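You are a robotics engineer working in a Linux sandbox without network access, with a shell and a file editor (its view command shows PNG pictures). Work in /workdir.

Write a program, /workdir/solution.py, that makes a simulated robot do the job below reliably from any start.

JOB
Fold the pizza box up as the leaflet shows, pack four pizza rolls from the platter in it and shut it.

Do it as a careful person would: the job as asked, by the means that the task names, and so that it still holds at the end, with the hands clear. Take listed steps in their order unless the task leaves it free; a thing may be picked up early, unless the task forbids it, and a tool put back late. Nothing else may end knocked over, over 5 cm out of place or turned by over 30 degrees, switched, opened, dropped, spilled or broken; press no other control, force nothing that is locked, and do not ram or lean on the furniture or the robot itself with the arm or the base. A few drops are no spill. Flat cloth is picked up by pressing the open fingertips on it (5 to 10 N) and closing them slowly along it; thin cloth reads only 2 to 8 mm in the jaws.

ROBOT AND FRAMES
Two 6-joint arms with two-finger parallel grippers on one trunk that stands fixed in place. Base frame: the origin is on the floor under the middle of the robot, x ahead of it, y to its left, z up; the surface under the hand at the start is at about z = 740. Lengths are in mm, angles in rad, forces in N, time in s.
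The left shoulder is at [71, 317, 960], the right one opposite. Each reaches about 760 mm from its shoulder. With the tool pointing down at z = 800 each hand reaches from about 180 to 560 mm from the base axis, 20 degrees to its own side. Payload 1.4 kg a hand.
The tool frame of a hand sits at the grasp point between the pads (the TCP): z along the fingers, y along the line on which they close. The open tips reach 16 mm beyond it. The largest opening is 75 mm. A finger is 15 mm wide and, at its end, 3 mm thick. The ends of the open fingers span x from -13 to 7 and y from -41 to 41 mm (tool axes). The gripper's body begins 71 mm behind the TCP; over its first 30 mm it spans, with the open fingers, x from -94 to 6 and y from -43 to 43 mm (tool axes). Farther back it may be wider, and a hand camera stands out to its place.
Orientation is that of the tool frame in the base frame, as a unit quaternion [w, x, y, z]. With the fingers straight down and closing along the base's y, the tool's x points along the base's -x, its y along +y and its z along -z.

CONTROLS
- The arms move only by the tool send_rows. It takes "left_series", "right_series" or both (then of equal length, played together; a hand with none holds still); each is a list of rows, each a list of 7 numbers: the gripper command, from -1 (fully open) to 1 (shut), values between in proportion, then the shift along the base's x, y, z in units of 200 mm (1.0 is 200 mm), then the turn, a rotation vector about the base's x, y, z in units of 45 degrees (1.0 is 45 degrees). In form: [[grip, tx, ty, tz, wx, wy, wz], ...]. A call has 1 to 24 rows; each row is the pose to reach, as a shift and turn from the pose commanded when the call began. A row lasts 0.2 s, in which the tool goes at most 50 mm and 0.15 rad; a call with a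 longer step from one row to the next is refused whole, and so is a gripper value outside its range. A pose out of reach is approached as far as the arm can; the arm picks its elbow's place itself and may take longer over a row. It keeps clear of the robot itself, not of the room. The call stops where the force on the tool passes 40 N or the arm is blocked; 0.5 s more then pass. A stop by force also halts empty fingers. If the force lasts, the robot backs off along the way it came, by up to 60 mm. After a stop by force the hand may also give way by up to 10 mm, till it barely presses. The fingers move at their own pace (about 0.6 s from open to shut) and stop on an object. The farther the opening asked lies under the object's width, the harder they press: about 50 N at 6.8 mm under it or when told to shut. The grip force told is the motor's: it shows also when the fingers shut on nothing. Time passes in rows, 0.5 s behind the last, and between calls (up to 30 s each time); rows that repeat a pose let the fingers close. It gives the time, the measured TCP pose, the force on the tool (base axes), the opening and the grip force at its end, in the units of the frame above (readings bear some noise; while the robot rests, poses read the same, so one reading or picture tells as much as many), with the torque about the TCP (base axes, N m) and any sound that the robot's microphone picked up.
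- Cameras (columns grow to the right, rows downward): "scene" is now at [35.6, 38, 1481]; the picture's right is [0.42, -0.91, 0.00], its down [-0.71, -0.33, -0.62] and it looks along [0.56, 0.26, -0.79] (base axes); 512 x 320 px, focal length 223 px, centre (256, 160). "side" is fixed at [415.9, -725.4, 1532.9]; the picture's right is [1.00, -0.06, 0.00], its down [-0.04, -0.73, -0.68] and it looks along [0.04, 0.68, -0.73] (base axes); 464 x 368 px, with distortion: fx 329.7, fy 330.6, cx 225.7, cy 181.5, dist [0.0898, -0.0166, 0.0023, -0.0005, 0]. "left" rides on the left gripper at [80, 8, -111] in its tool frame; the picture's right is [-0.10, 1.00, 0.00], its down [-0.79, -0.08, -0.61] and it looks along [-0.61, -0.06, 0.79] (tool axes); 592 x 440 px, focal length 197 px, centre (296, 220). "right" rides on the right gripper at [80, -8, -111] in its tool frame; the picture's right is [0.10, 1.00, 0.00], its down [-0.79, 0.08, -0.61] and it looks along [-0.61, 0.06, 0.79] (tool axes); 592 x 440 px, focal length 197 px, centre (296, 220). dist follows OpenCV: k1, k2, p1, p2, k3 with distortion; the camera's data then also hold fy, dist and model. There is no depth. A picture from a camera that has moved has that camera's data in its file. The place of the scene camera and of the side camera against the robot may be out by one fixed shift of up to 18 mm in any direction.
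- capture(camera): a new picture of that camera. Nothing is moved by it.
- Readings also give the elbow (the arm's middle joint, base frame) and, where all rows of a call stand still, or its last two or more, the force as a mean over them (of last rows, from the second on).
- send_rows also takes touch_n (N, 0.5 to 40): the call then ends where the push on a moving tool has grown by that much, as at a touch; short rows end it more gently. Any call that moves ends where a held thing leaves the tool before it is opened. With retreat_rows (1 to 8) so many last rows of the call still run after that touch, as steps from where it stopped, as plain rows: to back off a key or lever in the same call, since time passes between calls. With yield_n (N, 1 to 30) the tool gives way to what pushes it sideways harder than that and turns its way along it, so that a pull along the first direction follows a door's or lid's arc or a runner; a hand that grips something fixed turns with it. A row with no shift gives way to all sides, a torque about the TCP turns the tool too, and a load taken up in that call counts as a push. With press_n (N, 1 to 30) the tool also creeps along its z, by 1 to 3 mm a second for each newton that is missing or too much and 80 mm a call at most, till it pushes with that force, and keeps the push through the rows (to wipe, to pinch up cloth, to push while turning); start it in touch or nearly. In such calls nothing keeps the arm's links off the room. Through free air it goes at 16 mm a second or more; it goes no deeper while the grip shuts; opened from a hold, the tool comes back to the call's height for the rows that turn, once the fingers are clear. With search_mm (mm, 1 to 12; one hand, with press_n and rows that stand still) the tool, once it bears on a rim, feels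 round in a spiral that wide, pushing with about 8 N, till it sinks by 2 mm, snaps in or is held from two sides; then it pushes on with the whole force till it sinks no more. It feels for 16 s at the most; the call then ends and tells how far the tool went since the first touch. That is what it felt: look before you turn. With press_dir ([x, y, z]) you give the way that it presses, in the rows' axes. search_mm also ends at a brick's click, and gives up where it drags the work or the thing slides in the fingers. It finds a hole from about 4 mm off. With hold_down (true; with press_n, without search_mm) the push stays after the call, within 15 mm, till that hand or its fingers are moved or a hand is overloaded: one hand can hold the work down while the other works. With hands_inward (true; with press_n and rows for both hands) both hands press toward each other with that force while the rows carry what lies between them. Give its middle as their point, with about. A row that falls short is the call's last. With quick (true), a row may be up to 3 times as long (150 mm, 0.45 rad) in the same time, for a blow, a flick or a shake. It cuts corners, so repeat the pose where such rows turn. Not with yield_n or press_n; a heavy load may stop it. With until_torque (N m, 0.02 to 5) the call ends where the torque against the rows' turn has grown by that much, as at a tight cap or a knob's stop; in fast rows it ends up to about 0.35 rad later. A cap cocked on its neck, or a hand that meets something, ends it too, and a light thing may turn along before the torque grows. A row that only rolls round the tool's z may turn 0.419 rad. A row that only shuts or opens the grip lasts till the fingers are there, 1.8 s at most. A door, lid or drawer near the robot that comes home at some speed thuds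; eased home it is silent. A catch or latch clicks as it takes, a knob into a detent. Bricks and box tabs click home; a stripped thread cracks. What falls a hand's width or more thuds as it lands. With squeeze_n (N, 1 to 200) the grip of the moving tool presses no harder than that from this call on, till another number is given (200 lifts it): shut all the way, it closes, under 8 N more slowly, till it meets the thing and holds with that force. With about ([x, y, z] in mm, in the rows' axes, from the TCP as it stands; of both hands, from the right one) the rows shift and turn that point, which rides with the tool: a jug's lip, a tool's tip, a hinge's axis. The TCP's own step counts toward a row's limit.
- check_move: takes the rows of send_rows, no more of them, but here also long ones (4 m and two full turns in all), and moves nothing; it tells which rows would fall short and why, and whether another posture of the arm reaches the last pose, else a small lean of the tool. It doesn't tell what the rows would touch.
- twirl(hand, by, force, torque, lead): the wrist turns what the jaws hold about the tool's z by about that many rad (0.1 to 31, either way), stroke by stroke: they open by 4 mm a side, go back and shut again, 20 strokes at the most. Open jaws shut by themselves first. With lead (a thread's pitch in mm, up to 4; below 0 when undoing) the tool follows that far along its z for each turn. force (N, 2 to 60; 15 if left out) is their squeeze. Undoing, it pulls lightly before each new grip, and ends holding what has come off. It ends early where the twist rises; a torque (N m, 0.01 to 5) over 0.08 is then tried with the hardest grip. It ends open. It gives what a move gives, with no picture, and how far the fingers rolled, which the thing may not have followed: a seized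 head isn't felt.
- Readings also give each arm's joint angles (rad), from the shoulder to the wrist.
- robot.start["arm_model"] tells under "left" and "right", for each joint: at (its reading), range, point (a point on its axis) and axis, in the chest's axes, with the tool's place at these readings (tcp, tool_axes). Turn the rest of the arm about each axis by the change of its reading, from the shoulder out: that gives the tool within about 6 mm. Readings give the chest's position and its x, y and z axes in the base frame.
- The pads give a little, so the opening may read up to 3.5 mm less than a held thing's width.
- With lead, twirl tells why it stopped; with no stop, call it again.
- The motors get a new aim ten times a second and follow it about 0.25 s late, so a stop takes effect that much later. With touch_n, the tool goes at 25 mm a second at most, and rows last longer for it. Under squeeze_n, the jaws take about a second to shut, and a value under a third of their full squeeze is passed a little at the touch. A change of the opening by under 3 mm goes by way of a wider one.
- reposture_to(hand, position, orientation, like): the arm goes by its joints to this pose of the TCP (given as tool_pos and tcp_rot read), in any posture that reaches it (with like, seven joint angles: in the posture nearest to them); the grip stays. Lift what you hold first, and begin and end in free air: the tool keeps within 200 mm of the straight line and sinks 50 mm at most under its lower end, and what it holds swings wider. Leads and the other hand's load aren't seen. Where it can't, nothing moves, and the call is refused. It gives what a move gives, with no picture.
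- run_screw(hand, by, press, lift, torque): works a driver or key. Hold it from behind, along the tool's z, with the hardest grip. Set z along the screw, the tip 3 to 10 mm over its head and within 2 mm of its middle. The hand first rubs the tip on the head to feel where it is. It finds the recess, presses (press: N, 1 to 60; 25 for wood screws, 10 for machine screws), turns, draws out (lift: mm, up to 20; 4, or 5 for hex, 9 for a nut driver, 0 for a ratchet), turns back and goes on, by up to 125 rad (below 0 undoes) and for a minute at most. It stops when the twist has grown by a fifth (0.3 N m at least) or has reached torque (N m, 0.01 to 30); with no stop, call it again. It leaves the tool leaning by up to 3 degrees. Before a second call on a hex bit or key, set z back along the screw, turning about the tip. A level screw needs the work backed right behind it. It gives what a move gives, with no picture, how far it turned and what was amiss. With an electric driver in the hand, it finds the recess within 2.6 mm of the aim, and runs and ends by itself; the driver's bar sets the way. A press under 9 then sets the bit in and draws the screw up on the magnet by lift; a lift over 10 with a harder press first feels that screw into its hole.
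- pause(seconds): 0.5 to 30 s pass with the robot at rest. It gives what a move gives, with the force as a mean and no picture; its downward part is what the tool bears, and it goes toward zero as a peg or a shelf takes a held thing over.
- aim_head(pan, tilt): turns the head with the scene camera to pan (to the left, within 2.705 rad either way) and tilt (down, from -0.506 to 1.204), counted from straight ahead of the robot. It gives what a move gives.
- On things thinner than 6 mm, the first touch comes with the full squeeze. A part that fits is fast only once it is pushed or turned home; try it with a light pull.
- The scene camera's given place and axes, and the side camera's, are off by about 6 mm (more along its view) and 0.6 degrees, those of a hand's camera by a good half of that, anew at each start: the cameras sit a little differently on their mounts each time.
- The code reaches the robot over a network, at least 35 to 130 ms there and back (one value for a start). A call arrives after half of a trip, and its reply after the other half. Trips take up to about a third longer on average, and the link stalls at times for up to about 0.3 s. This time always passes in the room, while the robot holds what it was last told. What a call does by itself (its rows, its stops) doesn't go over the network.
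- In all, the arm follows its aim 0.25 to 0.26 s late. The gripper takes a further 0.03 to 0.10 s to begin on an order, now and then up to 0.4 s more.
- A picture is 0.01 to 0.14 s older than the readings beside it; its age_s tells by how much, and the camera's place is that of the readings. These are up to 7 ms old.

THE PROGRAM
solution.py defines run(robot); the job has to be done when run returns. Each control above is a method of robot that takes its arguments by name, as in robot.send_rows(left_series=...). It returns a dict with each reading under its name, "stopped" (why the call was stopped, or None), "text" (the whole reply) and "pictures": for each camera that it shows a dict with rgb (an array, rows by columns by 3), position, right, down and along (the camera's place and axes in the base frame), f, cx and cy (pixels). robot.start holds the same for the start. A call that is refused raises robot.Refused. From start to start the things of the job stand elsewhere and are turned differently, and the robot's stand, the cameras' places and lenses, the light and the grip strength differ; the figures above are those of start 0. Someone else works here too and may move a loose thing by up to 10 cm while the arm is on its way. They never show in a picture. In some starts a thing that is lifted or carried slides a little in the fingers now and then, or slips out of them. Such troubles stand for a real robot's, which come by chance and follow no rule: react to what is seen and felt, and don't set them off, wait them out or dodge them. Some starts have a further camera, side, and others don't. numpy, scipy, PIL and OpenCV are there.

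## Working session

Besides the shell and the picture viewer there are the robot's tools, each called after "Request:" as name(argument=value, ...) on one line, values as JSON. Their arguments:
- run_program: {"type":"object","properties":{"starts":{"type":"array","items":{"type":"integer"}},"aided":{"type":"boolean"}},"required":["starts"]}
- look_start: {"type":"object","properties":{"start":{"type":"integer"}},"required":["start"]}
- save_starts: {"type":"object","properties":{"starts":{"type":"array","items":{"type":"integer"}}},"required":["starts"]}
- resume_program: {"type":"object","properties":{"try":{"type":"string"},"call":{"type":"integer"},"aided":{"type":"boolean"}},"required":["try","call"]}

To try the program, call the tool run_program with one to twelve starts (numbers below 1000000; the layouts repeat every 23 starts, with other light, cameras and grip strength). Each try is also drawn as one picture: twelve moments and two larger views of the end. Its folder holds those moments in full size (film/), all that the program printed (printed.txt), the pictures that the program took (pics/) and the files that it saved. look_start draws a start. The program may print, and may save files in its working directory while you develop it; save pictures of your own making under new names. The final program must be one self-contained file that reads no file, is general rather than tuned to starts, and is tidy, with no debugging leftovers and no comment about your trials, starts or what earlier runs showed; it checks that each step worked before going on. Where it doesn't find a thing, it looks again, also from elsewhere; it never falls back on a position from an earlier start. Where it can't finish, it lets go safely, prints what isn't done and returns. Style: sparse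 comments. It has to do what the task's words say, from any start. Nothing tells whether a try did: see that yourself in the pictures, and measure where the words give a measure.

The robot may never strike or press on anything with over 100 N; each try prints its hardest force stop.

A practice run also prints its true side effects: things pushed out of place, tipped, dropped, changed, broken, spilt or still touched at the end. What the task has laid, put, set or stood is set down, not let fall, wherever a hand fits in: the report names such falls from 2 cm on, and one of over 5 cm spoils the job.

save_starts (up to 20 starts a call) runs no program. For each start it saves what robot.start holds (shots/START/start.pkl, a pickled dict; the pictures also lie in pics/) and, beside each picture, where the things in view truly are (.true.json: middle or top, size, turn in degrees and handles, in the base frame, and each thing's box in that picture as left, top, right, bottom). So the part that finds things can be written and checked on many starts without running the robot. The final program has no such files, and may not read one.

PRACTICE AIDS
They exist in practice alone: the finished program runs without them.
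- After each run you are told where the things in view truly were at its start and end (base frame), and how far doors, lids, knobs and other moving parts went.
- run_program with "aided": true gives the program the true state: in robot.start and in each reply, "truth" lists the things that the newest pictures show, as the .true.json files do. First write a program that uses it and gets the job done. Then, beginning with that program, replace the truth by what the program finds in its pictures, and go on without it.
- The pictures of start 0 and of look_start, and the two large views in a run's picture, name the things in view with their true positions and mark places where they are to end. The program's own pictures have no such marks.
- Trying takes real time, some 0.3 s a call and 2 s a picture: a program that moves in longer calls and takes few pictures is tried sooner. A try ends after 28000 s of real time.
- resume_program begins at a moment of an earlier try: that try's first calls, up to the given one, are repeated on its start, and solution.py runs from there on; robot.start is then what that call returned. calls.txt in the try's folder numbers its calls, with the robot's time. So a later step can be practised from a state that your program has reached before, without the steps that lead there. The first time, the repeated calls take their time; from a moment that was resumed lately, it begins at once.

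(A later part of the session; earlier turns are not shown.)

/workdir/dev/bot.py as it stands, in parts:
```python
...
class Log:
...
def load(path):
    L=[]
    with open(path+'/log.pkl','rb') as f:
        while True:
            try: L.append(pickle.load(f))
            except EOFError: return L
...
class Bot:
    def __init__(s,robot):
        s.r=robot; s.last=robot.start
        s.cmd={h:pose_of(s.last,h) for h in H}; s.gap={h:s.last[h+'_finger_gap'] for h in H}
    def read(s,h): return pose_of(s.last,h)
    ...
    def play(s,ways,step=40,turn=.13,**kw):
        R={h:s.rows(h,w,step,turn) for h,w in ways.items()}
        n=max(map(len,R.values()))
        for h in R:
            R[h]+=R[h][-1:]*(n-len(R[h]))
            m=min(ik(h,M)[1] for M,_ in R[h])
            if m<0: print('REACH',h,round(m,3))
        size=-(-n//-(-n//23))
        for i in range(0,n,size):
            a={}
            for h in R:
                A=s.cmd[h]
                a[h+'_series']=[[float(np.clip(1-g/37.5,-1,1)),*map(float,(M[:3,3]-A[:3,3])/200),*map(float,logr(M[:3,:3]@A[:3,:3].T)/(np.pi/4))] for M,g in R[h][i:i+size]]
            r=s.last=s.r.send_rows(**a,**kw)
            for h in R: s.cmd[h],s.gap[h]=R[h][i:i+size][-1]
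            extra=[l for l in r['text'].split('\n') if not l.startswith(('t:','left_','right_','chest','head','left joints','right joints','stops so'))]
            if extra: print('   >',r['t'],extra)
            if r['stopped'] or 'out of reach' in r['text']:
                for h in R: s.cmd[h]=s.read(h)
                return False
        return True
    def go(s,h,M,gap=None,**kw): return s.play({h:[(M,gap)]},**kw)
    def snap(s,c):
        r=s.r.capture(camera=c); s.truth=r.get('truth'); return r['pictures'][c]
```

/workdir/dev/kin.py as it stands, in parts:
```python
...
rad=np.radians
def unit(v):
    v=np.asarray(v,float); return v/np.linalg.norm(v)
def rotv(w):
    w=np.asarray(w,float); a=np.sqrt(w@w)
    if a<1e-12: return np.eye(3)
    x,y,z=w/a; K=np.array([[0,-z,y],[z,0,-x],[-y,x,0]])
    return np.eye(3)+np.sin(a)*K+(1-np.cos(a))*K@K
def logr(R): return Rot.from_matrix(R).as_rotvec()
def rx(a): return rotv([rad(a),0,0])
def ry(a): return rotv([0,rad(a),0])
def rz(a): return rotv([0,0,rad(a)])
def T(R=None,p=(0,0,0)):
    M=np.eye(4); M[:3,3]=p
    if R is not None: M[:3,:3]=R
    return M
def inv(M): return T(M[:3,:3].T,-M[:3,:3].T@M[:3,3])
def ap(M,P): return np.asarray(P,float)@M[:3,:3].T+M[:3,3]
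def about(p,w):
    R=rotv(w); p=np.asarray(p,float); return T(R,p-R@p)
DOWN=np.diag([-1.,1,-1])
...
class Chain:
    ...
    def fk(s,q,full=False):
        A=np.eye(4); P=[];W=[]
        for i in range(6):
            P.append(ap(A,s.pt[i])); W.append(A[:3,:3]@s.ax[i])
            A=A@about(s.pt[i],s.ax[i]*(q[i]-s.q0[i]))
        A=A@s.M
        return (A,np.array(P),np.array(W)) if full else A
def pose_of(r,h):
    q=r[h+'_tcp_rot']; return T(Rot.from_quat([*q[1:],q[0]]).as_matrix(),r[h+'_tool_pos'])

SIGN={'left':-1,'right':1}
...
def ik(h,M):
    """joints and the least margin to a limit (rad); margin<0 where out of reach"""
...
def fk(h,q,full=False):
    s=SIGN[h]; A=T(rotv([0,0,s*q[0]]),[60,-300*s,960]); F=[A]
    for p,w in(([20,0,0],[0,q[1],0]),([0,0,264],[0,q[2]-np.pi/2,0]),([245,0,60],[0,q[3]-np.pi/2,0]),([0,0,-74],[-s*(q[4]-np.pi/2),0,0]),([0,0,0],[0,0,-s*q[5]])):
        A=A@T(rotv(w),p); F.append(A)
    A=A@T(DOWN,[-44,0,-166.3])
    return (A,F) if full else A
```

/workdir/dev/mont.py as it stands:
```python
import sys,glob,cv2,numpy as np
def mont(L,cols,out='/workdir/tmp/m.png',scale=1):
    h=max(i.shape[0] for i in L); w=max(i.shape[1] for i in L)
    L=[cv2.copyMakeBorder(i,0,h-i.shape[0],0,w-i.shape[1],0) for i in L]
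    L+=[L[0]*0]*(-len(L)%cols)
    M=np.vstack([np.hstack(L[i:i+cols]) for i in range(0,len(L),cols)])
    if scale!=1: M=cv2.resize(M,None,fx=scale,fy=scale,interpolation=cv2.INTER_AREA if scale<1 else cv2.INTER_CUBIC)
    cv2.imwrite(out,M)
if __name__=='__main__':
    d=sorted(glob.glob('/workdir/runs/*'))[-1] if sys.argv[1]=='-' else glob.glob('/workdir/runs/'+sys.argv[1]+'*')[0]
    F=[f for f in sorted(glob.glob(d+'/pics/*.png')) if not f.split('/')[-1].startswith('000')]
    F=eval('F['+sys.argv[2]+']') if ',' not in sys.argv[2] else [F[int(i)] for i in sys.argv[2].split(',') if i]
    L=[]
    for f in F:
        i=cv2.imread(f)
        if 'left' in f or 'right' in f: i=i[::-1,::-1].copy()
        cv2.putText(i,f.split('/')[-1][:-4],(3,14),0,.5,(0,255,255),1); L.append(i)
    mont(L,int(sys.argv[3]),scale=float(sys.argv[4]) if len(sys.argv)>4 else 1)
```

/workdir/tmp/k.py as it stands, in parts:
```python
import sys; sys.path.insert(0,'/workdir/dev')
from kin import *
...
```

View /workdir/tmp/m.png

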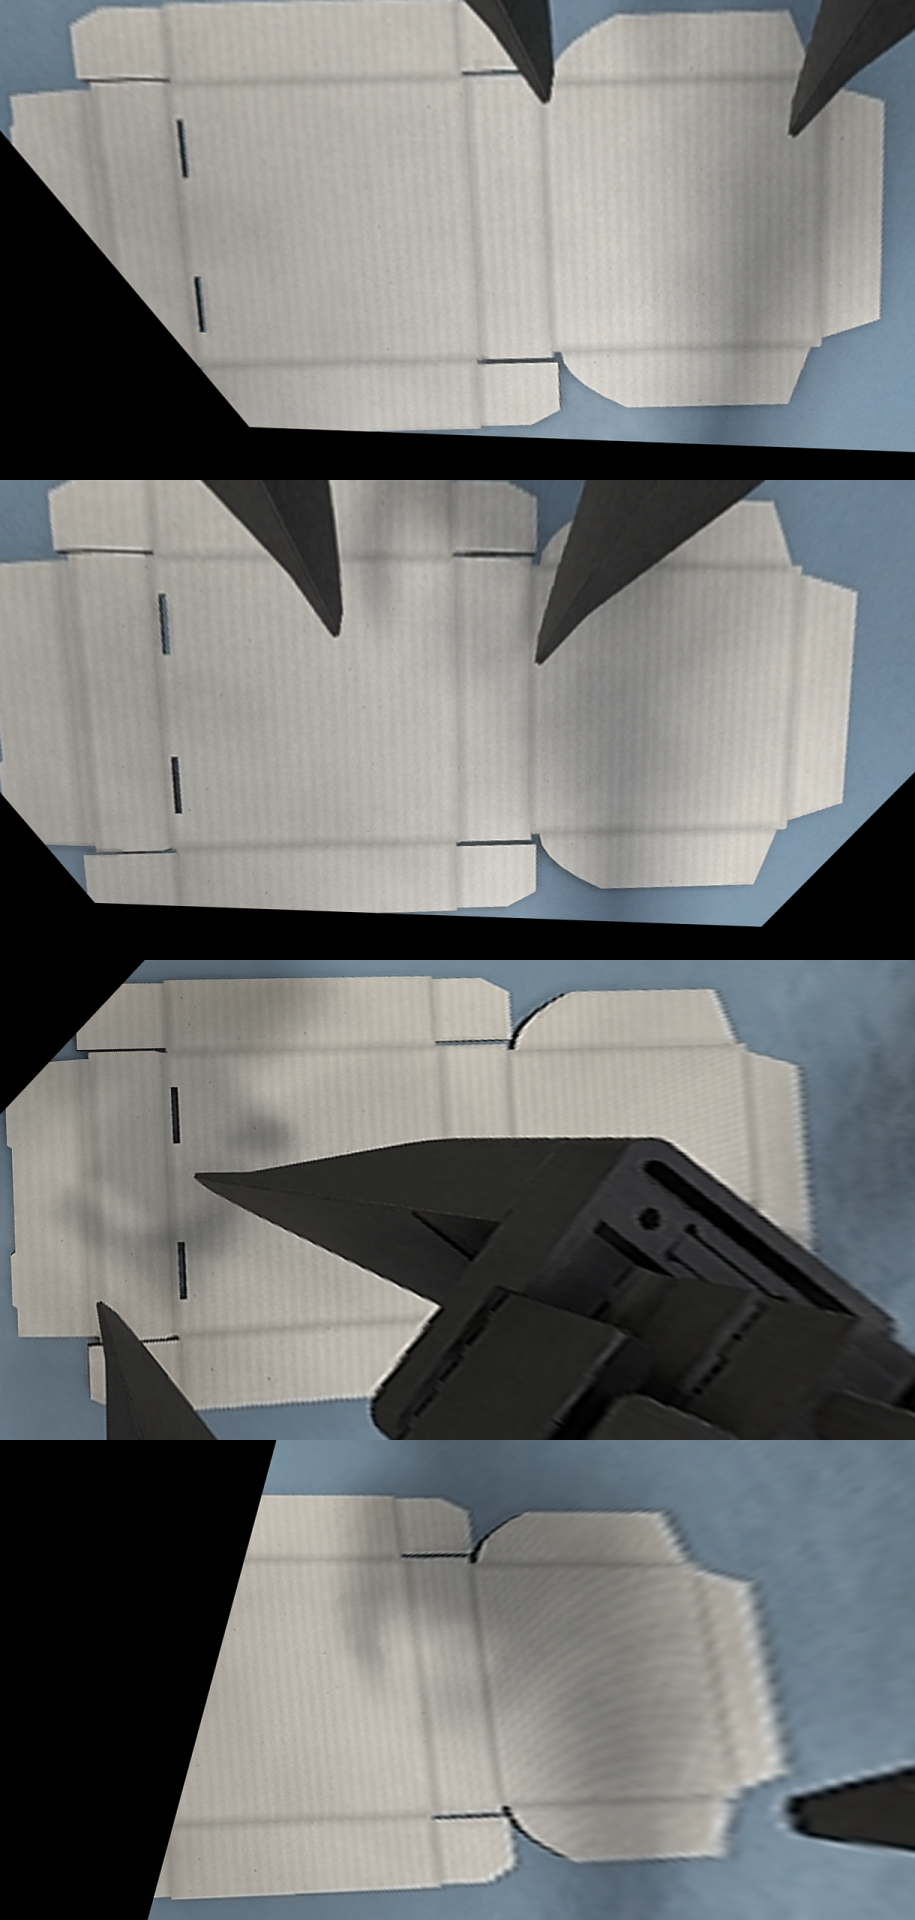

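```bash
cd /workdir; cat > dev/vis0.py <<'E'
from kin import *
import cv2
from scipy.ndimage import map_coordinates
def camT(p):
    U,_,V=np.linalg.svd(np.c_[p['right'],p['down'],p['along']]); return T(U@V,p['position'])
HALF=[(197,0),(197,33),(199.5,35),(199.5,70),(197,72),(197,88),(144.7,88),(144.7,91),(96.6,91),None,(96.6,93.3),(151.7,93.3),(151.7,128),(135,138),(93.2,138),(93.2,140),(-93.4,140),(-93.4,138),(-130,138),(-147,128),(-147,93.3),(-96.6,93.3),None,(-96.6,91),(-144.7,91),(-144.7,87),(-152,87),(-156,100),(-170,114),(-192,125),(-310,125),(-323,87),(-328,87),(-328,82),(-367,72),(-367,0)]
SLOT=[(88,34),(92,34),(92,72),(88,72),(88,34)]
def samples(polys,step=4):
    P=[];N=[]
    for poly,sg in polys:
      for m in(1,-1):
        for a,b in zip(poly,poly[1:]):
            if a is None or b is None: continue
            a=np.array(a,float);b=np.array(b,float); l=np.linalg.norm(b-a); n=int(l/step)
            if n<1: continue
            d=(b-a)/l
            for t in (np.arange(n)+.5)/n:
                p=a+(b-a)*t; P.append([p[0],m*p[1],1.5]); N.append([sg*d[1],-sg*m*d[0],0])
    return np.array(P),np.array(N)
def proj(p,Pc): return Pc[:,:2]/Pc[:,2:]*p['f']+[p['cx']-.5,p['cy']-.5]
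def fit(p,CB,P,N,ranges=(40,30,20,12,8,5,3,3)):
    im=p['rgb'].astype(np.float32); g=cv2.GaussianBlur(im[...,0],(0,0),.7)
    lev=np.percentile(g,85)
    dark=cv2.dilate(cv2.morphologyEx((im.max(2)<.45*lev).astype(np.uint8),cv2.MORPH_OPEN,np.ones((7,7))),np.ones((9,9)))
    for rg in ranges:
        Pc=ap(CB,P); ok=Pc[:,2]>20; Pc[~ok,2]=20
        x=proj(p,Pc); t=proj(p,ap(CB,P+np.cross(N,[0,0,1])*.5))-x; n=np.c_[t[:,1],-t[:,0]]; n/=np.linalg.norm(n,axis=1)[:,None]
        n*=np.sign(((proj(p,ap(CB,P+N*.5))-x)*n).sum(1))[:,None]
        s=np.arange(-rg-1,rg+1.1,.5); X=x[:,None]+s[None,:,None]*n[:,None]
        G=map_coordinates(g,[X[...,1],X[...,0]],order=1,cval=np.nan); D=map_coordinates(dark,[X[...,1],X[...,0]],order=0,cval=1)
        d=np.nan_to_num(G[:,:-2]-G[:,2:])*(D[:,1:-1]==0); sc=d*np.exp(-.5*(s[1:-1]/rg)**2)
        k=np.clip(sc.argmax(1),1,d.shape[1]-2); i=np.arange(len(k)); a,b,c=d[i,k-1],d[i,k],d[i,k+1]
        ok&=(b>.06*lev)&(b>=a)&(b>=c)&(a>0)&(c>0)
        off=s[1:-1][k]+.25*(a-c)/np.minimum(a-2*b+c,-1e-6); y=x+n*off[:,None]
        for it in range(4):
            Pc=ap(CB,P[ok]); r=((proj(p,Pc)-y[ok])*n[ok]).sum(1)
            gr=np.c_[n[ok],-(n[ok]*Pc[:,:2]).sum(1)/Pc[:,2]]*p['f']/Pc[:,2:]
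            Jm=np.c_[np.cross(Pc,gr),gr]; w=1/(1+(r/max(rg/5,.6))**2)
            dx=-np.linalg.solve(Jm.T@(Jm*w[:,None])+np.diag([100]*3+[.01]*3),Jm.T@(w*r))
            CB=T(rotv(dx[:3]),dx[3:])@CB
    return CB,ok,r,y
def rect(p,CB):
    K=np.array([[p['f'],0,p['cx']-.5],[0,p['f'],p['cy']-.5],[0,0,1]])
    Hm=K@(CB@T(None,[0,0,1.5]))[:3][:,[0,1,3]]@np.array([[-1/3,0,210],[0,1/3,-150],[0,0,1]])
    return cv2.warpPerspective(p['rgb'][...,::-1],Hm,(1760,900),flags=cv2.INTER_CUBIC|cv2.WARP_INVERSE_MAP),Hm
E
cat > tmp/g.py <<'E'
import sys; sys.path.insert(0,'/workdir/dev')
from bot import *
from vis0 import *
np.set_printoptions(precision=1,suppress=True,linewidth=200)
L=load('runs/004_start0'); B=T(rz(97.6),[451,-81.2,741.5])
P,N=samples([(HALF,1),(SLOT,-1)])
S=0;W=0;data=[]
for n,k,r in L:
    if n=='send_rows': last=r
    if n=='capture' and k['camera']!='scene':
        h=k['camera'];p=r['pictures'][h]; C=camT(p)
        CB,ok,res,y=fit(p,inv(C)@B,P,N)
        Tt=pose_of(last,h); Ct=B@inv(CB); E=inv(Tt)@Ct@inv(C)@Tt
        print(h,ok.sum(),round(np.median(abs(res)),2),'tool err',E[:3,3],np.degrees(logr(E[:3,:3])),np.array(last[h+'_joint angles']))
        if np.median(abs(res))<.5 and ok.sum()>100:
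            im,Hm=rect(p,CB); u,v=np.meshgrid(np.arange(1760),np.arange(900)); z=Hm[2,0]*u+Hm[2,1]*v+Hm[2,2]
            x=(Hm[0,0]*u+Hm[0,1]*v+Hm[0,2])/z;yy=(Hm[1,0]*u+Hm[1,1]*v+Hm[1,2])/z
            dark=cv2.dilate(cv2.morphologyEx((im.max(2)<90).astype(np.uint8),cv2.MORPH_OPEN,np.ones((15,15))),np.ones((21,21)))
            w=(z>0)*(dark==0)*(x>2)*(x<589)*(yy>2)*(yy<437)/np.maximum(z,1)**4*1e8; S=S+im*w[...,None]; W=W+w
S=S[1:]+S[:0:-1]; W=W[1:]+W[:0:-1]
im=(S/(W[...,None]+1e-9)).astype(np.uint8)[449:].copy()
for u in range(-360,210,20):
    cv2.line(im,(int((210-u)*3),0),(int((210-u)*3),8),(0,0,255)); cv2.putText(im,str(u),(int((210-u)*3)-12,20),0,.35,(0,0,255))
for q in P:
    if q[1]>0: im[int(round(q[1]*3)),int(round((210-q[0])*3))]=(0,0,255)
cv2.imwrite('tmp/m.png',np.vstack([cv2.resize(im[:,a:a+880],None,fx=2,fy=2) for a in(0,880)]))
E
python3 tmp/g.py
```

```text
right 324 0.47 tool err [ 1.2 -3.2  2.7] [0.2 4.8 1.1] [-0.   0.8  0.   1.   1.3  1.6 -0. ]
right 343 0.38 tool err [ 2.3 -3.   0.9] [2.  4.4 1.3] [0.2 0.9 0.  1.  1.3 1.6 0.2]
right 251 0.41 tool err [  7.2 -13.    0.6] [0.8 5.5 1.4] [ 0.5  1.   0.   0.9  1.3  1.6 -0. ]
right 226 0.3 tool err [17.9 -7.3  1.9] [-0.3  5.1  1.9] [ 0.6  1.   0.   1.1  0.8  1.5 -0.4]
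right 173 0.21 tool err [16.4 -0.4  1.4] [-4.   3.   1.2] [ 0.6  0.9  0.   1.3  1.   1.6 -1.2]
right 250 0.4 tool err [ 3.7 -3.9  1.3] [-3.9  4.   0.9] [ 0.1  0.7  0.   1.6  0.9  1.6 -1. ]
right 144 0.41 tool err [0.2 0.2 0.9] [4.4 2.7 0.8] [0.2 0.7 0.  1.7 0.8 1.6 1. ]
right 252 0.39 tool err [  1.7 -10.3  -1.6] [2.8 3.8 3.3] [0.3 0.6 0.  1.8 0.5 1.2 0.4]
right 189 0.33 tool err [ 7.8 -7.4  7.4] [3.2 2.7 1.1] [0.4 0.9 0.  1.2 0.6 1.7 0.4]
right 144 0.23 tool err [ 9.  -0.1  5.6] [-0.2  4.6  1. ] [-0.   0.8  0.   1.5  0.4  1.6 -0. ]
right 126 0.57 tool err [9.4 4.9 0.4] [6.  0.1 1.3] [-0.2  0.5  0.   2.   0.7  1.6  1.4]
right 193 0.46 tool err [ 9.2 -3.4  0.7] [-5.6  0.3  1.2] [ 0.   0.5  0.   2.   0.7  1.6 -1.5]
right 360 0.42 tool err [ 1.  -6.8  1.2] [2.6 3.9 1.5] [0.3 0.8 0.  1.2 1.1 1.6 0.3]
right 355 0.42 tool err [ 1.1 -7.3  1.2] [2.6 4.  1.6] [0.3 0.8 0.  1.2 1.1 1.6 0.3]
right 354 0.46 tool err [ 0.8 -7.7  1. ] [2.5 4.1 1.6] [0.3 0.8 0.  1.2 1.1 1.6 0.3]
right 371 0.42 tool err [ 0.9 -7.8  0.9] [2.5 4.2 1.6] [0.3 0.8 0.  1.2 1.1 1.6 0.3]
left 370 0.31 tool err [-5.5 -5.8  4.3] [-0.2 -2.3  2.1] [ 0.3  0.5  0.   1.5  1.1  1.6 -0.2]
left 312 0.35 tool err [-7.9 -6.4  6. ] [-0.2 -1.9  2.2] [ 0.7  0.8  0.   1.1  1.1  1.6 -0.1]
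left 343 0.42 tool err [-6.8 -8.1  5.5] [-0.1 -1.7  2.2] [0.8 0.8 0.  1.3 0.7 1.6 0. ]
left 272 0.42 tool err [-6.3 -8.5  3.2] [-0.6 -1.7  2.2] [ 0.7  0.9  0.   1.3  0.4  1.5 -0.1]
left 230 0.36 tool err [-10.6  -0.6   3.1] [-0.  -1.3  2.4] [ 0.9  1.   0.   1.   1.1  1.6 -0.6]
left 288 0.33 tool err [-1.  -7.   7.1] [ 1.1 -1.6  2.3] [0.7 1.  0.  1.  1.1 1.6 0.7]
left 302 0.37 tool err [-12.2   1.5   5.2] [-2.1 -0.7  2.3] [ 0.7  0.8  0.   1.4  0.9  1.6 -1.4]
left 309 0.3 tool err [-11.4  -3.1   7.4] [-1.1 -1.   3.5] [ 0.5  0.4  0.   1.8  0.4  0.9 -0.8]
left 317 0.24 tool err [-11.3  -3.4   7.1] [-1.1 -1.   3.5] [ 0.5  0.4  0.   1.8  0.4  0.9 -0.8]
left 311 0.23 tool err [-11.1  -3.5   7.1] [-1.1 -1.   3.6] [ 0.5  0.4  0.   1.8  0.4  0.9 -0.8]
```

View /workdir/tmp/m.png

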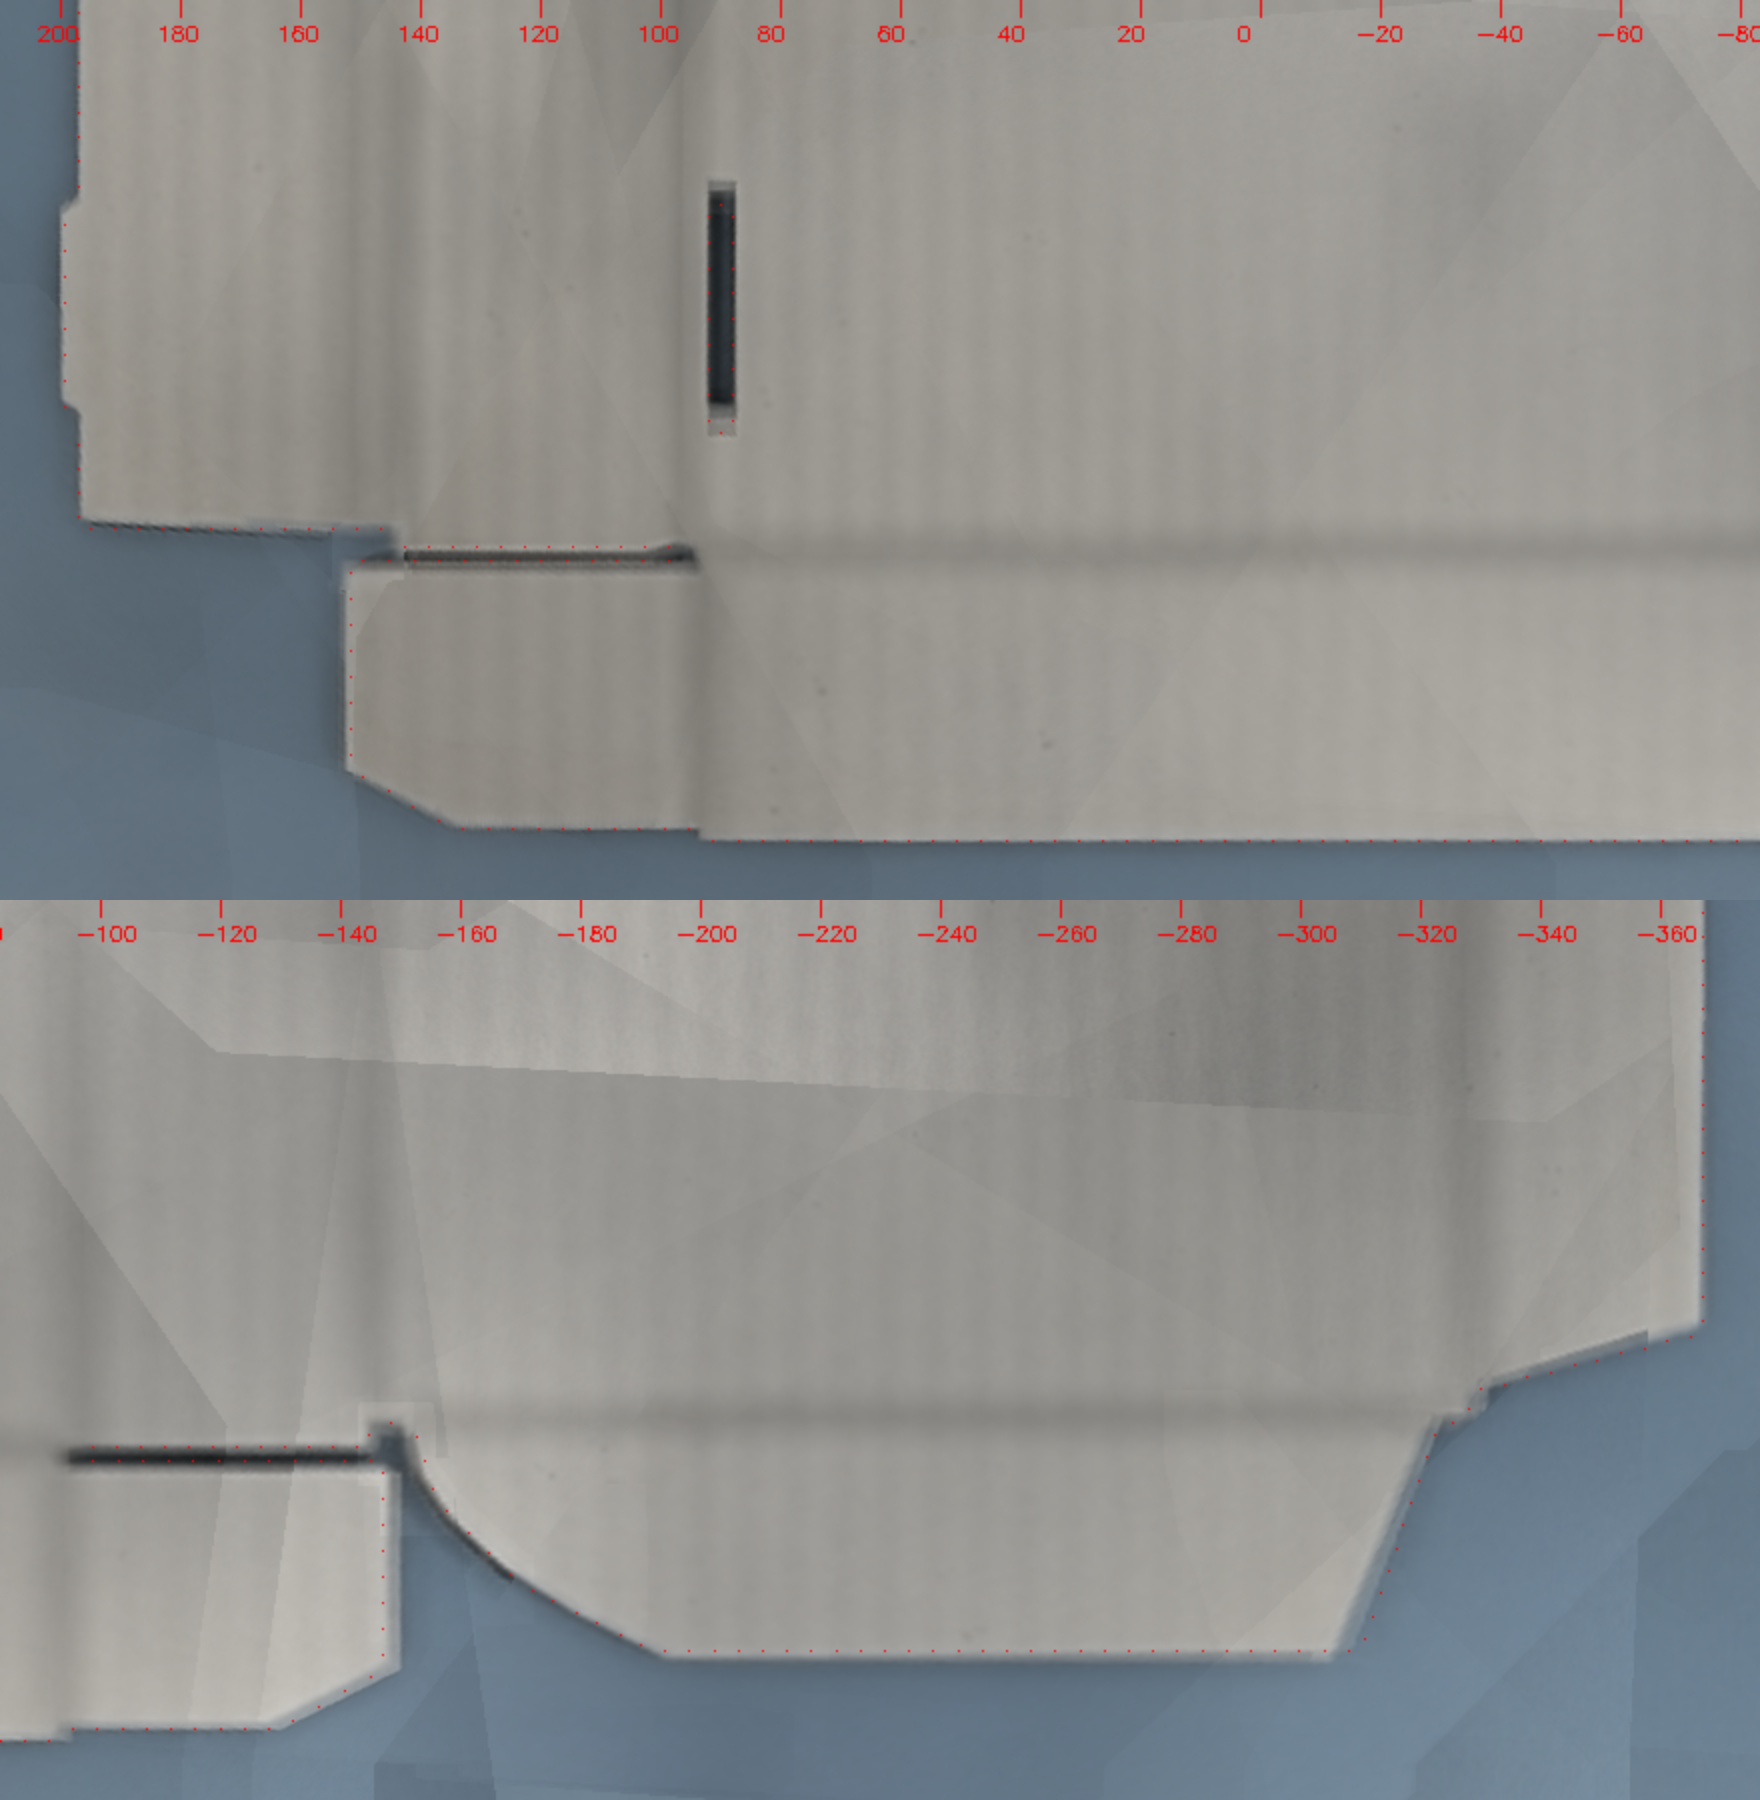

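```bash
cd /workdir; python3 - <<'E'
import re
s=open('dev/vis0.py').read()
s=re.sub(r'HALF=.*','HALF=[(196.5,0),(196.5,33),(199.5,35),(199.5,66.5),(196.5,68.5),(196.5,86.5),(151.3,88.5),(144.7,88.5),(144.7,91.6),(96.6,91.6),None,(96.6,94.5),(152.5,94.5),(152.5,128),(134.5,138),(93.2,138),(93.2,140),(-93.4,140),(-93.4,138),(-130,138),(-148.7,128),(-148.7,94.5),(-96.6,94.5),None,(-96.6,91.6),(-144.7,91.6),(-144.7,87),(-150,87),(-153,96),(-159,104),(-169,112.5),(-180,119.5),(-193,125.5),(-305.5,125.5),(-321.5,87),(-328,87),(-328,81.5),(-367,71),(-367,0)]',s)
s=re.sub(r'SLOT=.*','SLOT=[(87.5,32),(92,32),(92,68.5),(87.5,68.5),(87.5,32)]',s)
s=s.replace("""            Pc=ap(CB,P[ok]); r=((proj(p,Pc)-y[ok])*n[ok]).sum(1)
""","""            Pc=ap(CB,P[ok]); r=((proj(p,Pc)-y[ok])*n[ok]).sum(1)
            Pb=ap(CB,P[ok]-[0,0,3]); rb=((proj(p,Pb)-y[ok])*n[ok]).sum(1); lo=(rb>r)&(abs(rb)<abs(r))&(rg<6)
            Pc[lo]=Pb[lo]; r[lo]=rb[lo]
""")
open('dev/vis0.py','w').write(s)
E
cat > dev/calfit.py <<'E'
import sys; sys.path.insert(0,'/workdir/dev')
from bot import *
from vis0 import *
from scipy.optimize import least_squares
np.set_printoptions(precision=1,suppress=True,linewidth=200)
def data(run):
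    L=load(run); th={t['name']:t for n,k,r in L for t in r.get('truth',[])}
    b=np.array(th['pizza box']['centre']); d=np.array(th['pizza box inner wall']['pivot'])-th['pizza box lid']['pivot']
    B=T(rotv([0,0,np.arctan2(d[1],d[0])]),[b[0],b[1],741.5])
    P,N=samples([(HALF,1),(SLOT,-1)]); D={'left':[],'right':[]}
    for n,k,r in L:
        if n=='send_rows': last=r
        if n=='capture' and k['camera'] in D:
            h=k['camera'];p=r['pictures'][h]; C=camT(p)
            CB,ok,res,y=fit(p,inv(C)@B,P,N)
            Tt=pose_of(last,h)
            if np.median(abs(res))<.6 and ok.sum()>100: D[h].append((np.array(last[h+'_joint angles'])[J],Tt,inv(Tt)@C,B@inv(CB),np.median(abs(res))))
    return D
def grav(h,q):
    A,F=fk(h,q,True); s=SIGN[h]
    m=[(1,ap(F[1],[0,0,132]),1.3),(2,ap(F[2],[122,0,55]),1.0),(3,ap(F[3],[0,0,-50]),.45),(4,ap(F[4],[0,0,-10]),.4),(5,ap(F[5],[-10,0,-75]),.75)]
    ax=[[0,0,s],[0,1,0],[0,1,0],[0,1,0],[-s,0,0],[0,0,-s]]
    return np.array([sum(np.cross(c-F[j][:3,3],[0,0,-9.81e-3*w])@(F[j][:3,:3]@ax[j]) for i,c,w in m if i>=j) for j in range(6)])
if __name__=='__main__':
  for run in sys.argv[1:]:
    D=data(run)
    for h in D:
        def f(x):
            out=[]
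            for q,Tt,TC,Ct,_ in D[h]:
                g=grav(h,q)
                M=fk(h,q+rad(x[:6]+x[6:12]*g))@inv(fk(h,q))@Tt@T(rotv(rad(x[12:15])),x[15:18])
                M=about([450,-100,740],rad([0,0,x[20]]))@T(None,[x[18],x[19],0])@M
                E=inv(M)@Ct@inv(TC); out+=[*E[:3,3],*np.degrees(logr(E[:3,:3]))*4]
            return np.r_[out,x[:6]/3,x[6:12]/2,x[12:15]/.5,x[15:18]/4,x[18:20]/.5,x[20]/.15]
        r=least_squares(f,np.zeros(21)); n=len(D[h])
        print(h,'off',r.x[:6],'comp*10',r.x[6:12]*10,'mount',r.x[12:18],r.x[18:])
        print(np.c_[r.fun[:6*n].reshape(n,6),[d[4]*10 for d in D[h]],[grav(h,d[0])[1:5] for d in D[h]]])
E
python3 dev/calfit.py runs/004_start0
```

```text
left off [ 0.8 -3.   2.  -2.3 -0.2 -1.7] comp*10 [ 0.   1.6 -0.7  0.9 12.5  0. ] mount [-0.2 -0.   0.1 -3.4 -0.6  6.2] [-0.2 -0.2  0.2]
[[ 0.6 -0.2 -0.8  0.8 -0.2 -0.5  2.   9.2  5.1 -0.1 -0. ]
 [-0.1  0.2  0.3  0.6 -0.3 -0.4  3.1 11.4  5.1 -0.1 -0. ]
 [ 0.2 -0.4  0.8 -1.   0.5  0.4  2.2 11.5  5.6  0.5 -0. ]
 [ 0.  -0.5 -0.9 -2.2  0.1  0.4  2.9 12.4  5.8  0.8  0. ]
 [ 0.2  0.9 -0.9  1.2  0.1 -0.2  1.4 12.2  5.1 -0.1 -0. ]
 [-0.   0.1  0.6  0.7 -0.4  0.   2.2 12.2  5.1 -0.1  0. ]
 [-0.6 -0.5  0.8 -0.7 -0.2 -0.2  3.7 11.1  4.9 -0.  -0.1]
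 [-0.1  0.1  0.2  0.1  0.3  0.2  1.6  9.   5.7  0.7  0.3]
 [-0.3  0.1  0.1  0.2  0.1  0.2  1.6  9.   5.7  0.7  0.3]
 [-0.2  0.   0.1  0.1  0.1  0.2  1.6  9.   5.7  0.7  0.3]]
right off [-0.7  3.6 -0.7  5.1  0.6  1.1] comp*10 [-0.   0.1 -7.9  8.1 15.8 -1.2] mount [ 0.2  0.4  0.   4.4 -0.5 -4.3] [3.3 1.1 0.4]
[[-1.6  3.4  1.4 -1.4  0.3 -0.1  3.3 11.3  5.2 -0.1 -0. ]
 [-0.8  2.3 -0.4  0.6 -0.1 -0.1  2.  11.6  5.2 -0.1  0. ]
 [-0.3 -4.5 -0.9  1.1  2.3 -0.   3.8 12.2  5.2 -0.1  0. ]
 [ 3.6 -3.3 -1.1  0.8  3.3  0.6  1.8 12.4  5.4  0.3  0. ]
 [ 3.6  1.1 -1.6  0.   2.1 -0.2  2.2 11.3  4.9 -0.  -0.1]
 [-3.2  2.   0.4 -1.  -0.1 -0.7  3.3 10.1  4.8 -0.1 -0.1]
 [ 0.5  0.5 -0.5 -1.7  0.7 -1.9  1.9  9.7  4.6 -0.   0.1]
 [ 0.5 -0.1 -1.7 -0.2 -1.1  0.3  2.9  9.5  4.4  0.2  0.3]
 [-2.5 -2.5  0.4  0.7 -1.2  0.3  3.4 12.4  5.6  0.6 -0.1]
 [-1.1  5.9  0.  -1.9  0.8  1.3  1.7 11.3  5.3  0.6 -0. ]
 [ 7.9  1.6  1.2 -1.3 -0.8 -1.3  3.5  8.4  4.3 -0.   0.1]
 [-2.8  0.1  2.   0.3 -3.7 -0.3  2.3  8.2  4.3 -0.  -0.1]
 [-0.9 -1.4  0.1  1.1 -0.7  0.5  2.  11.3  5.1 -0.1  0. ]
 [-0.7 -1.7  0.2  1.  -0.5  0.5  2.1 11.3  5.1 -0.1  0. ]
 [-1.  -1.7  0.2  1.  -0.4  0.5  2.7 11.3  5.1 -0.1  0. ]
 [-0.8 -1.7  0.1  1.  -0.4  0.6  2.4 11.3  5.1 -0.1  0. ]]
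```

```bash
cd /workdir; cat > tmp/f.py <<'E'
import sys; sys.path.insert(0,'/workdir/dev')
from bot import *
from mont import mont
g=lambda n:cv2.imread(f'runs/004_start0/pics/{n}.png')
gam=lambda i:(255*(i/255.)**.55).astype(np.uint8)
up=lambda i,k:cv2.resize(gam(i),None,fx=k,fy=k,interpolation=cv2.INTER_CUBIC)
mont([up(g('036_right')[180:360,130:450][::-1,::-1],2.5),up(g('042_right')[180:360,130:450][::-1,::-1],2.5),up(g('063_left')[::-1,::-1][100:280,160:480],2.5),up(g('065_left')[::-1,::-1][100:280,160:480],2.5)],2)
E
python3 tmp/f.py
```

```text
(no output)
```

View /workdir/tmp/m.png

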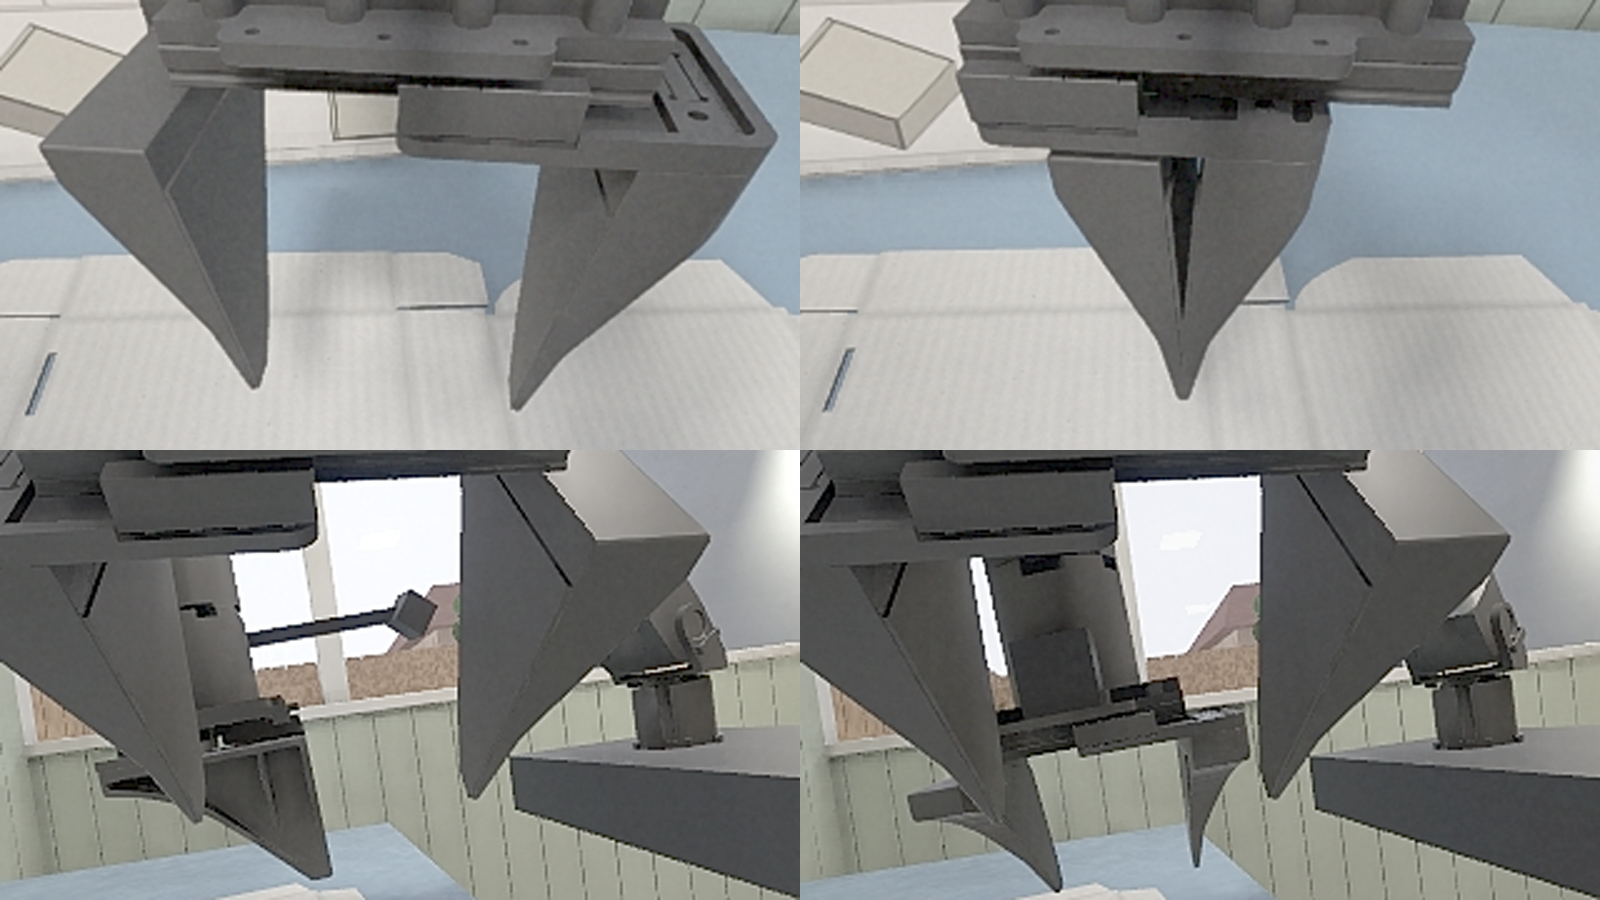

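```bash
cd /workdir; cat >> dev/vis0.py <<'E'
def tip_px(p,TC,P):
    """end of the dark finger nearest to the tool point P"""
    x=proj(p,ap(inv(TC),[P,np.add(P,[-5,0,-20])])); d=unit(x[0]-x[1]); e=np.array([-d[1],d[0]])
    a=np.arange(-14,12,.25); b=np.arange(-12,12,.25); X=x[0]+a[:,None,None]*d+b[None,:,None]*e
    G=map_coordinates(p['rgb'].max(2).astype(np.float32),[X[...,1],X[...,0]],order=1)
    lo,hi=np.percentile(G,3),np.median(G[-30:])
    n,lab=cv2.connectedComponents((G<lo+.5*(hi-lo)).astype(np.uint8)); 
    if n<2 or hi-lo<40: return None
    k=np.bincount(lab[0],minlength=n)[1:].argmax()+1; m=lab==k; i=np.where(m.any(1))[0].max()
    if i>len(a)-8 or i<12 or m[i-10].sum()>30: return None
    return x[0]+a[i]*d+b[np.where(m[i-5:i+1])[1]].mean()*e
E
cat > tmp/f.py <<'E'
import sys; sys.path.insert(0,'/workdir/dev')
from bot import *
from vis0 import *
from scipy.optimize import least_squares
np.set_printoptions(precision=2,suppress=True,linewidth=200)
O=[]
for s in range(23):
    d=pickle.load(open(f'shots/{s}/start.pkl','rb'))
    for h in H:
        p=d['pictures'][h]; TC=inv(pose_of(d,h))@camT(p)
        t=[tip_px(p,TC,[3,m*38.5,15]) for m in(1,-1)]
        if t[0] is not None and t[1] is not None: O.append((p,TC,np.array(t),h))
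print(len(O))
for y in(38,38.5,39):
    f=lambda x:np.concatenate([(proj(p,ap(inv(TC),[[x[0],y,x[1]],[x[0],-y,x[1]]]))-t).ravel() for p,TC,t,h in O])
    r=least_squares(f,[3,15],loss='soft_l1'); print(y,r.x,r.fun.std())
for h in H:
    A=np.array([np.r_[TC[:3,3],np.degrees(logr(TC[:3,:3])),t.ravel()] for p,TC,t,hh in O if hh==h]); print(h,len(A),A.mean(0),A.std(0),sep='\n')
print(r.fun.reshape(-1,4))
E
python3 tmp/f.py
```

```text
31
38 [ 6.71 13.67] 3.4188721979939136
38.5 [ 5.78 15.22] 3.4112322680056253
39 [ 4.86 16.77] 3.406008668670027
left
8
[  80.74    7.67 -110.27  -28.44  -31.36   91.76  346.2   190.27  243.24  199.24]
[0.57 0.62 0.16 0.06 0.06 0.07 5.1  1.8  3.9  1.96]
right
23
[  80.24   -8.06 -110.72  -30.57  -27.73   81.09  347.85  199.94  242.13  191.57]
[0.88 0.91 0.27 0.06 0.07 0.08 3.16 3.52 3.64 2.69]
[[ 0.88 -3.78  1.13 -3.85]
 [-0.79 -7.05  2.65 -6.57]
 [13.31  1.14  4.97 -0.67]
 [ 0.18 -0.86  1.08 -0.53]
 [ 2.89 -0.86  7.99 -1.32]
 [ 0.64 -4.51 -4.1  -5.28]
 [ 0.98 -2.02 -1.11 -1.84]
 [-1.7   4.29 -2.83  4.47]
 [-2.69  0.91  0.55  1.18]
 [-2.77 -4.67  0.64 -5.28]
 [ 2.07 -1.21 -2.2  -1.37]
 [-1.49  2.71  3.97  2.15]
 [-2.25  5.44 -1.96  5.4 ]
 [-2.53  1.39 -1.69  2.13]
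 [-8.84  5.65 -1.58  0.85]
 [ 2.97  0.21  4.35  0.96]
 [ 3.43 -3.27 10.23 -2.98]
 [ 1.51  0.88  0.82  1.36]
 [-3.04  0.02 -1.5   0.64]
 [ 1.63  0.84  2.88  0.72]
 [ 0.69  1.84  2.99  1.26]
 [ 0.95 -2.3   1.25 -2.02]
 [ 3.38 -1.99  7.66 -1.89]
 [ 0.98  1.01 -4.38  1.66]
 [ 3.95  0.7   5.04  1.55]
 [ 2.72  2.24  3.6   2.99]
 [-2.43 -0.14 -4.11 -1.08]
 [-8.51  7.15 -0.96 -1.31]
 [ 2.55  1.71 -3.05  1.22]
 [-0.59 -0.73  1.88 -0.55]
 [ 1.43 -2.11  5.01 -1.55]]
```

```bash
cd /workdir; cat > dev/bot2.py <<'E'
from bot import *
from vis0 import *
np.set_printoptions(precision=1,suppress=True,linewidth=220)
TIP=np.array([5.6,38.5,15.6])
SH={'right side':'nS','left side':'fS','right front ear':'nFE','left front ear':'fFE','right back ear':'nBE','left back ear':'fBE','front wall':'FW','wall top':'WT','inner wall':'IW','back wall':'BW','lid':'LID','right lid wing':'nW','left lid wing':'fW','lid flap':'FL'}
def tool(p,yaw=0,roll=0,pitch=0,y=0):
    R=rz(yaw)@rx(roll)@ry(pitch)@DOWN
    return T(R,np.array(p,float)-R@[1,y,16])
class Bot2(Bot):
    def __init__(s,robot):
        super().__init__(robot); s.dq={h:np.zeros(6) for h in H}; s.TC={}; s.th={}; s.note(robot.start); s.B=s.trueB()
    def note(s,r):
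        s.fresh={t['name'].replace('pizza box ',''):t for t in r.get('truth',[])}; s.th.update(s.fresh)
    def trueB(s):
        b=s.th['pizza box']; return T(rz(b['yaw']-90),[*b['centre'][:2],740])
    def true(s,h): return inv(s.B)@fk(h,ik(h,s.read(h))[0]+s.dq[h])
    def tocmd(s,h,M): return fk(h,ik(h,s.B@M)[0]-s.dq[h])
    def mv(s,h,way,**kw): return s.play({h:[(s.tocmd(h,M),g) for M,g in way]},**kw)
    def to(s,h,M,g=None,**kw): return s.mv(h,[(M,g)],**kw)
    def eye(s,h,p):
        TC=inv(s.read(h))@camT(p); P=TIP*[[1,1,1],[1,-1,1]]
        for k in range(2):
            t=np.array([tip_px(p,TC,q-[1,0,0]) for q in P])
            from scipy.optimize import least_squares
            r=least_squares(lambda x:(proj(p,ap(inv(T(None,x)@TC),P))-t).ravel(),np.zeros(3)); TC=T(None,r.x)@TC; print('eye',h,r.x,r.fun)
        s.TC[h]=TC
    def look(s,h,P=None):
        p=s.snap(h)
        if h not in s.TC: s.eye(h,p)
        P,N=samples([(HALF,1),(SLOT,-1)]); U=T(None,[0,0,1.5])
        CB,ok,r,y=fit(p,inv(s.true(h)@s.TC[h])@U,P,N)
        M=U@inv(CB)@inv(s.TC[h]); E=inv(s.true(h))@M
        s.dq[h]=ik(h,s.B@M)[0]-ik(h,s.read(h))[0]
        print('look',h,ok.sum(),round(np.median(abs(r)),2),E[:3,3],np.degrees(logr(E[:3,:3])),'dq',np.degrees(s.dq[h]))
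    def say(s,tag,h,y=0):
        s.note(s.last); M=s.true(h); b=s.th['pizza box']; g=s.last[h+'_finger_gap']
        e=Rot.from_matrix(M[:3,:3]@DOWN).as_euler('ZXY',degrees=True)
        print(f"{tag} t{s.last['t']} {h[0]} tip{ap(M,[1,y*g/2,16])} e{e} F{np.array(s.last[h+'_force'])@s.B[:3,:3]} g{g}/{s.last[h+'_finger_force']} box{b['centre']},{b['yaw']},{b['tilt']}",' '.join(f"{SH[n]}={t['now']:.0f}" for n,t in s.fresh.items() if n in SH and abs(t['now'])>.4))
E
cat > dev/exp.py <<'E'
from bot2 import *
def run(robot):
    robot=Log(robot); b=Bot2(robot)
    b.go('right',T(DOWN,[350,-350,950])); robot.aim_head(pan=-0.1,tilt=1.05); b.snap('scene')
    b.to('right',tool([-60,0,110],-30),75); b.look('right')
    b.to('right',tool([-200,100,150],-30),75)
    b.to('left',tool([130,0,100],-140),75); b.look('left')
    b.to('left',tool([150,0,25],-140),0); b.look('left')
    for z in (10,6,4,2,0,-2,-4,-6):
        b.to('left',tool([150,0,z],-140),0,step=10); b.say(f'z{z}','left')
    R='right'
    b.to(R,tool([-30,155,60],0,-35),0); b.look(R)
    b.to(R,tool([-30,150,12],0,-35),0); b.look(R); b.snap('left')
    for z in (6,3,1,-1,-3):
        b.to(R,tool([-30,148,z],0,-35),0,step=10); b.say(f'z{z}',R)
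    for y in (144,141,138,135):
        b.to(R,tool([-30,y,-2],0,-35),0,step=10); b.say(f'y{y}',R)
    b.snap(R)
    for y,z in ((134,2),(132,6),(129,10),(125,15),(118,22)):
        b.to(R,tool([-30,y,z],0,-35),0,step=10); b.say(f'y{y} z{z}',R)
    b.snap(R); b.snap('left')
    arc=lambda a,r=36:tool([-30,91.6+r*np.cos(rad(a))+3*np.sin(rad(a)),1.5+r*np.sin(rad(a))-3*np.cos(rad(a))],0,max(-35,(a-90)*.8-15))
    for a in (50,70,90,70,50,90,110,90,70,110,130,110,90,70):
        b.to(R,arc(a),0,step=10); b.say(f'a{a}',R)
    for k in range(4):
        b.last=robot.pause(seconds=5); b.say('wait',R)
    b.snap(R); b.snap('left'); b.snap('scene')
E
```

```text
(no output)
```

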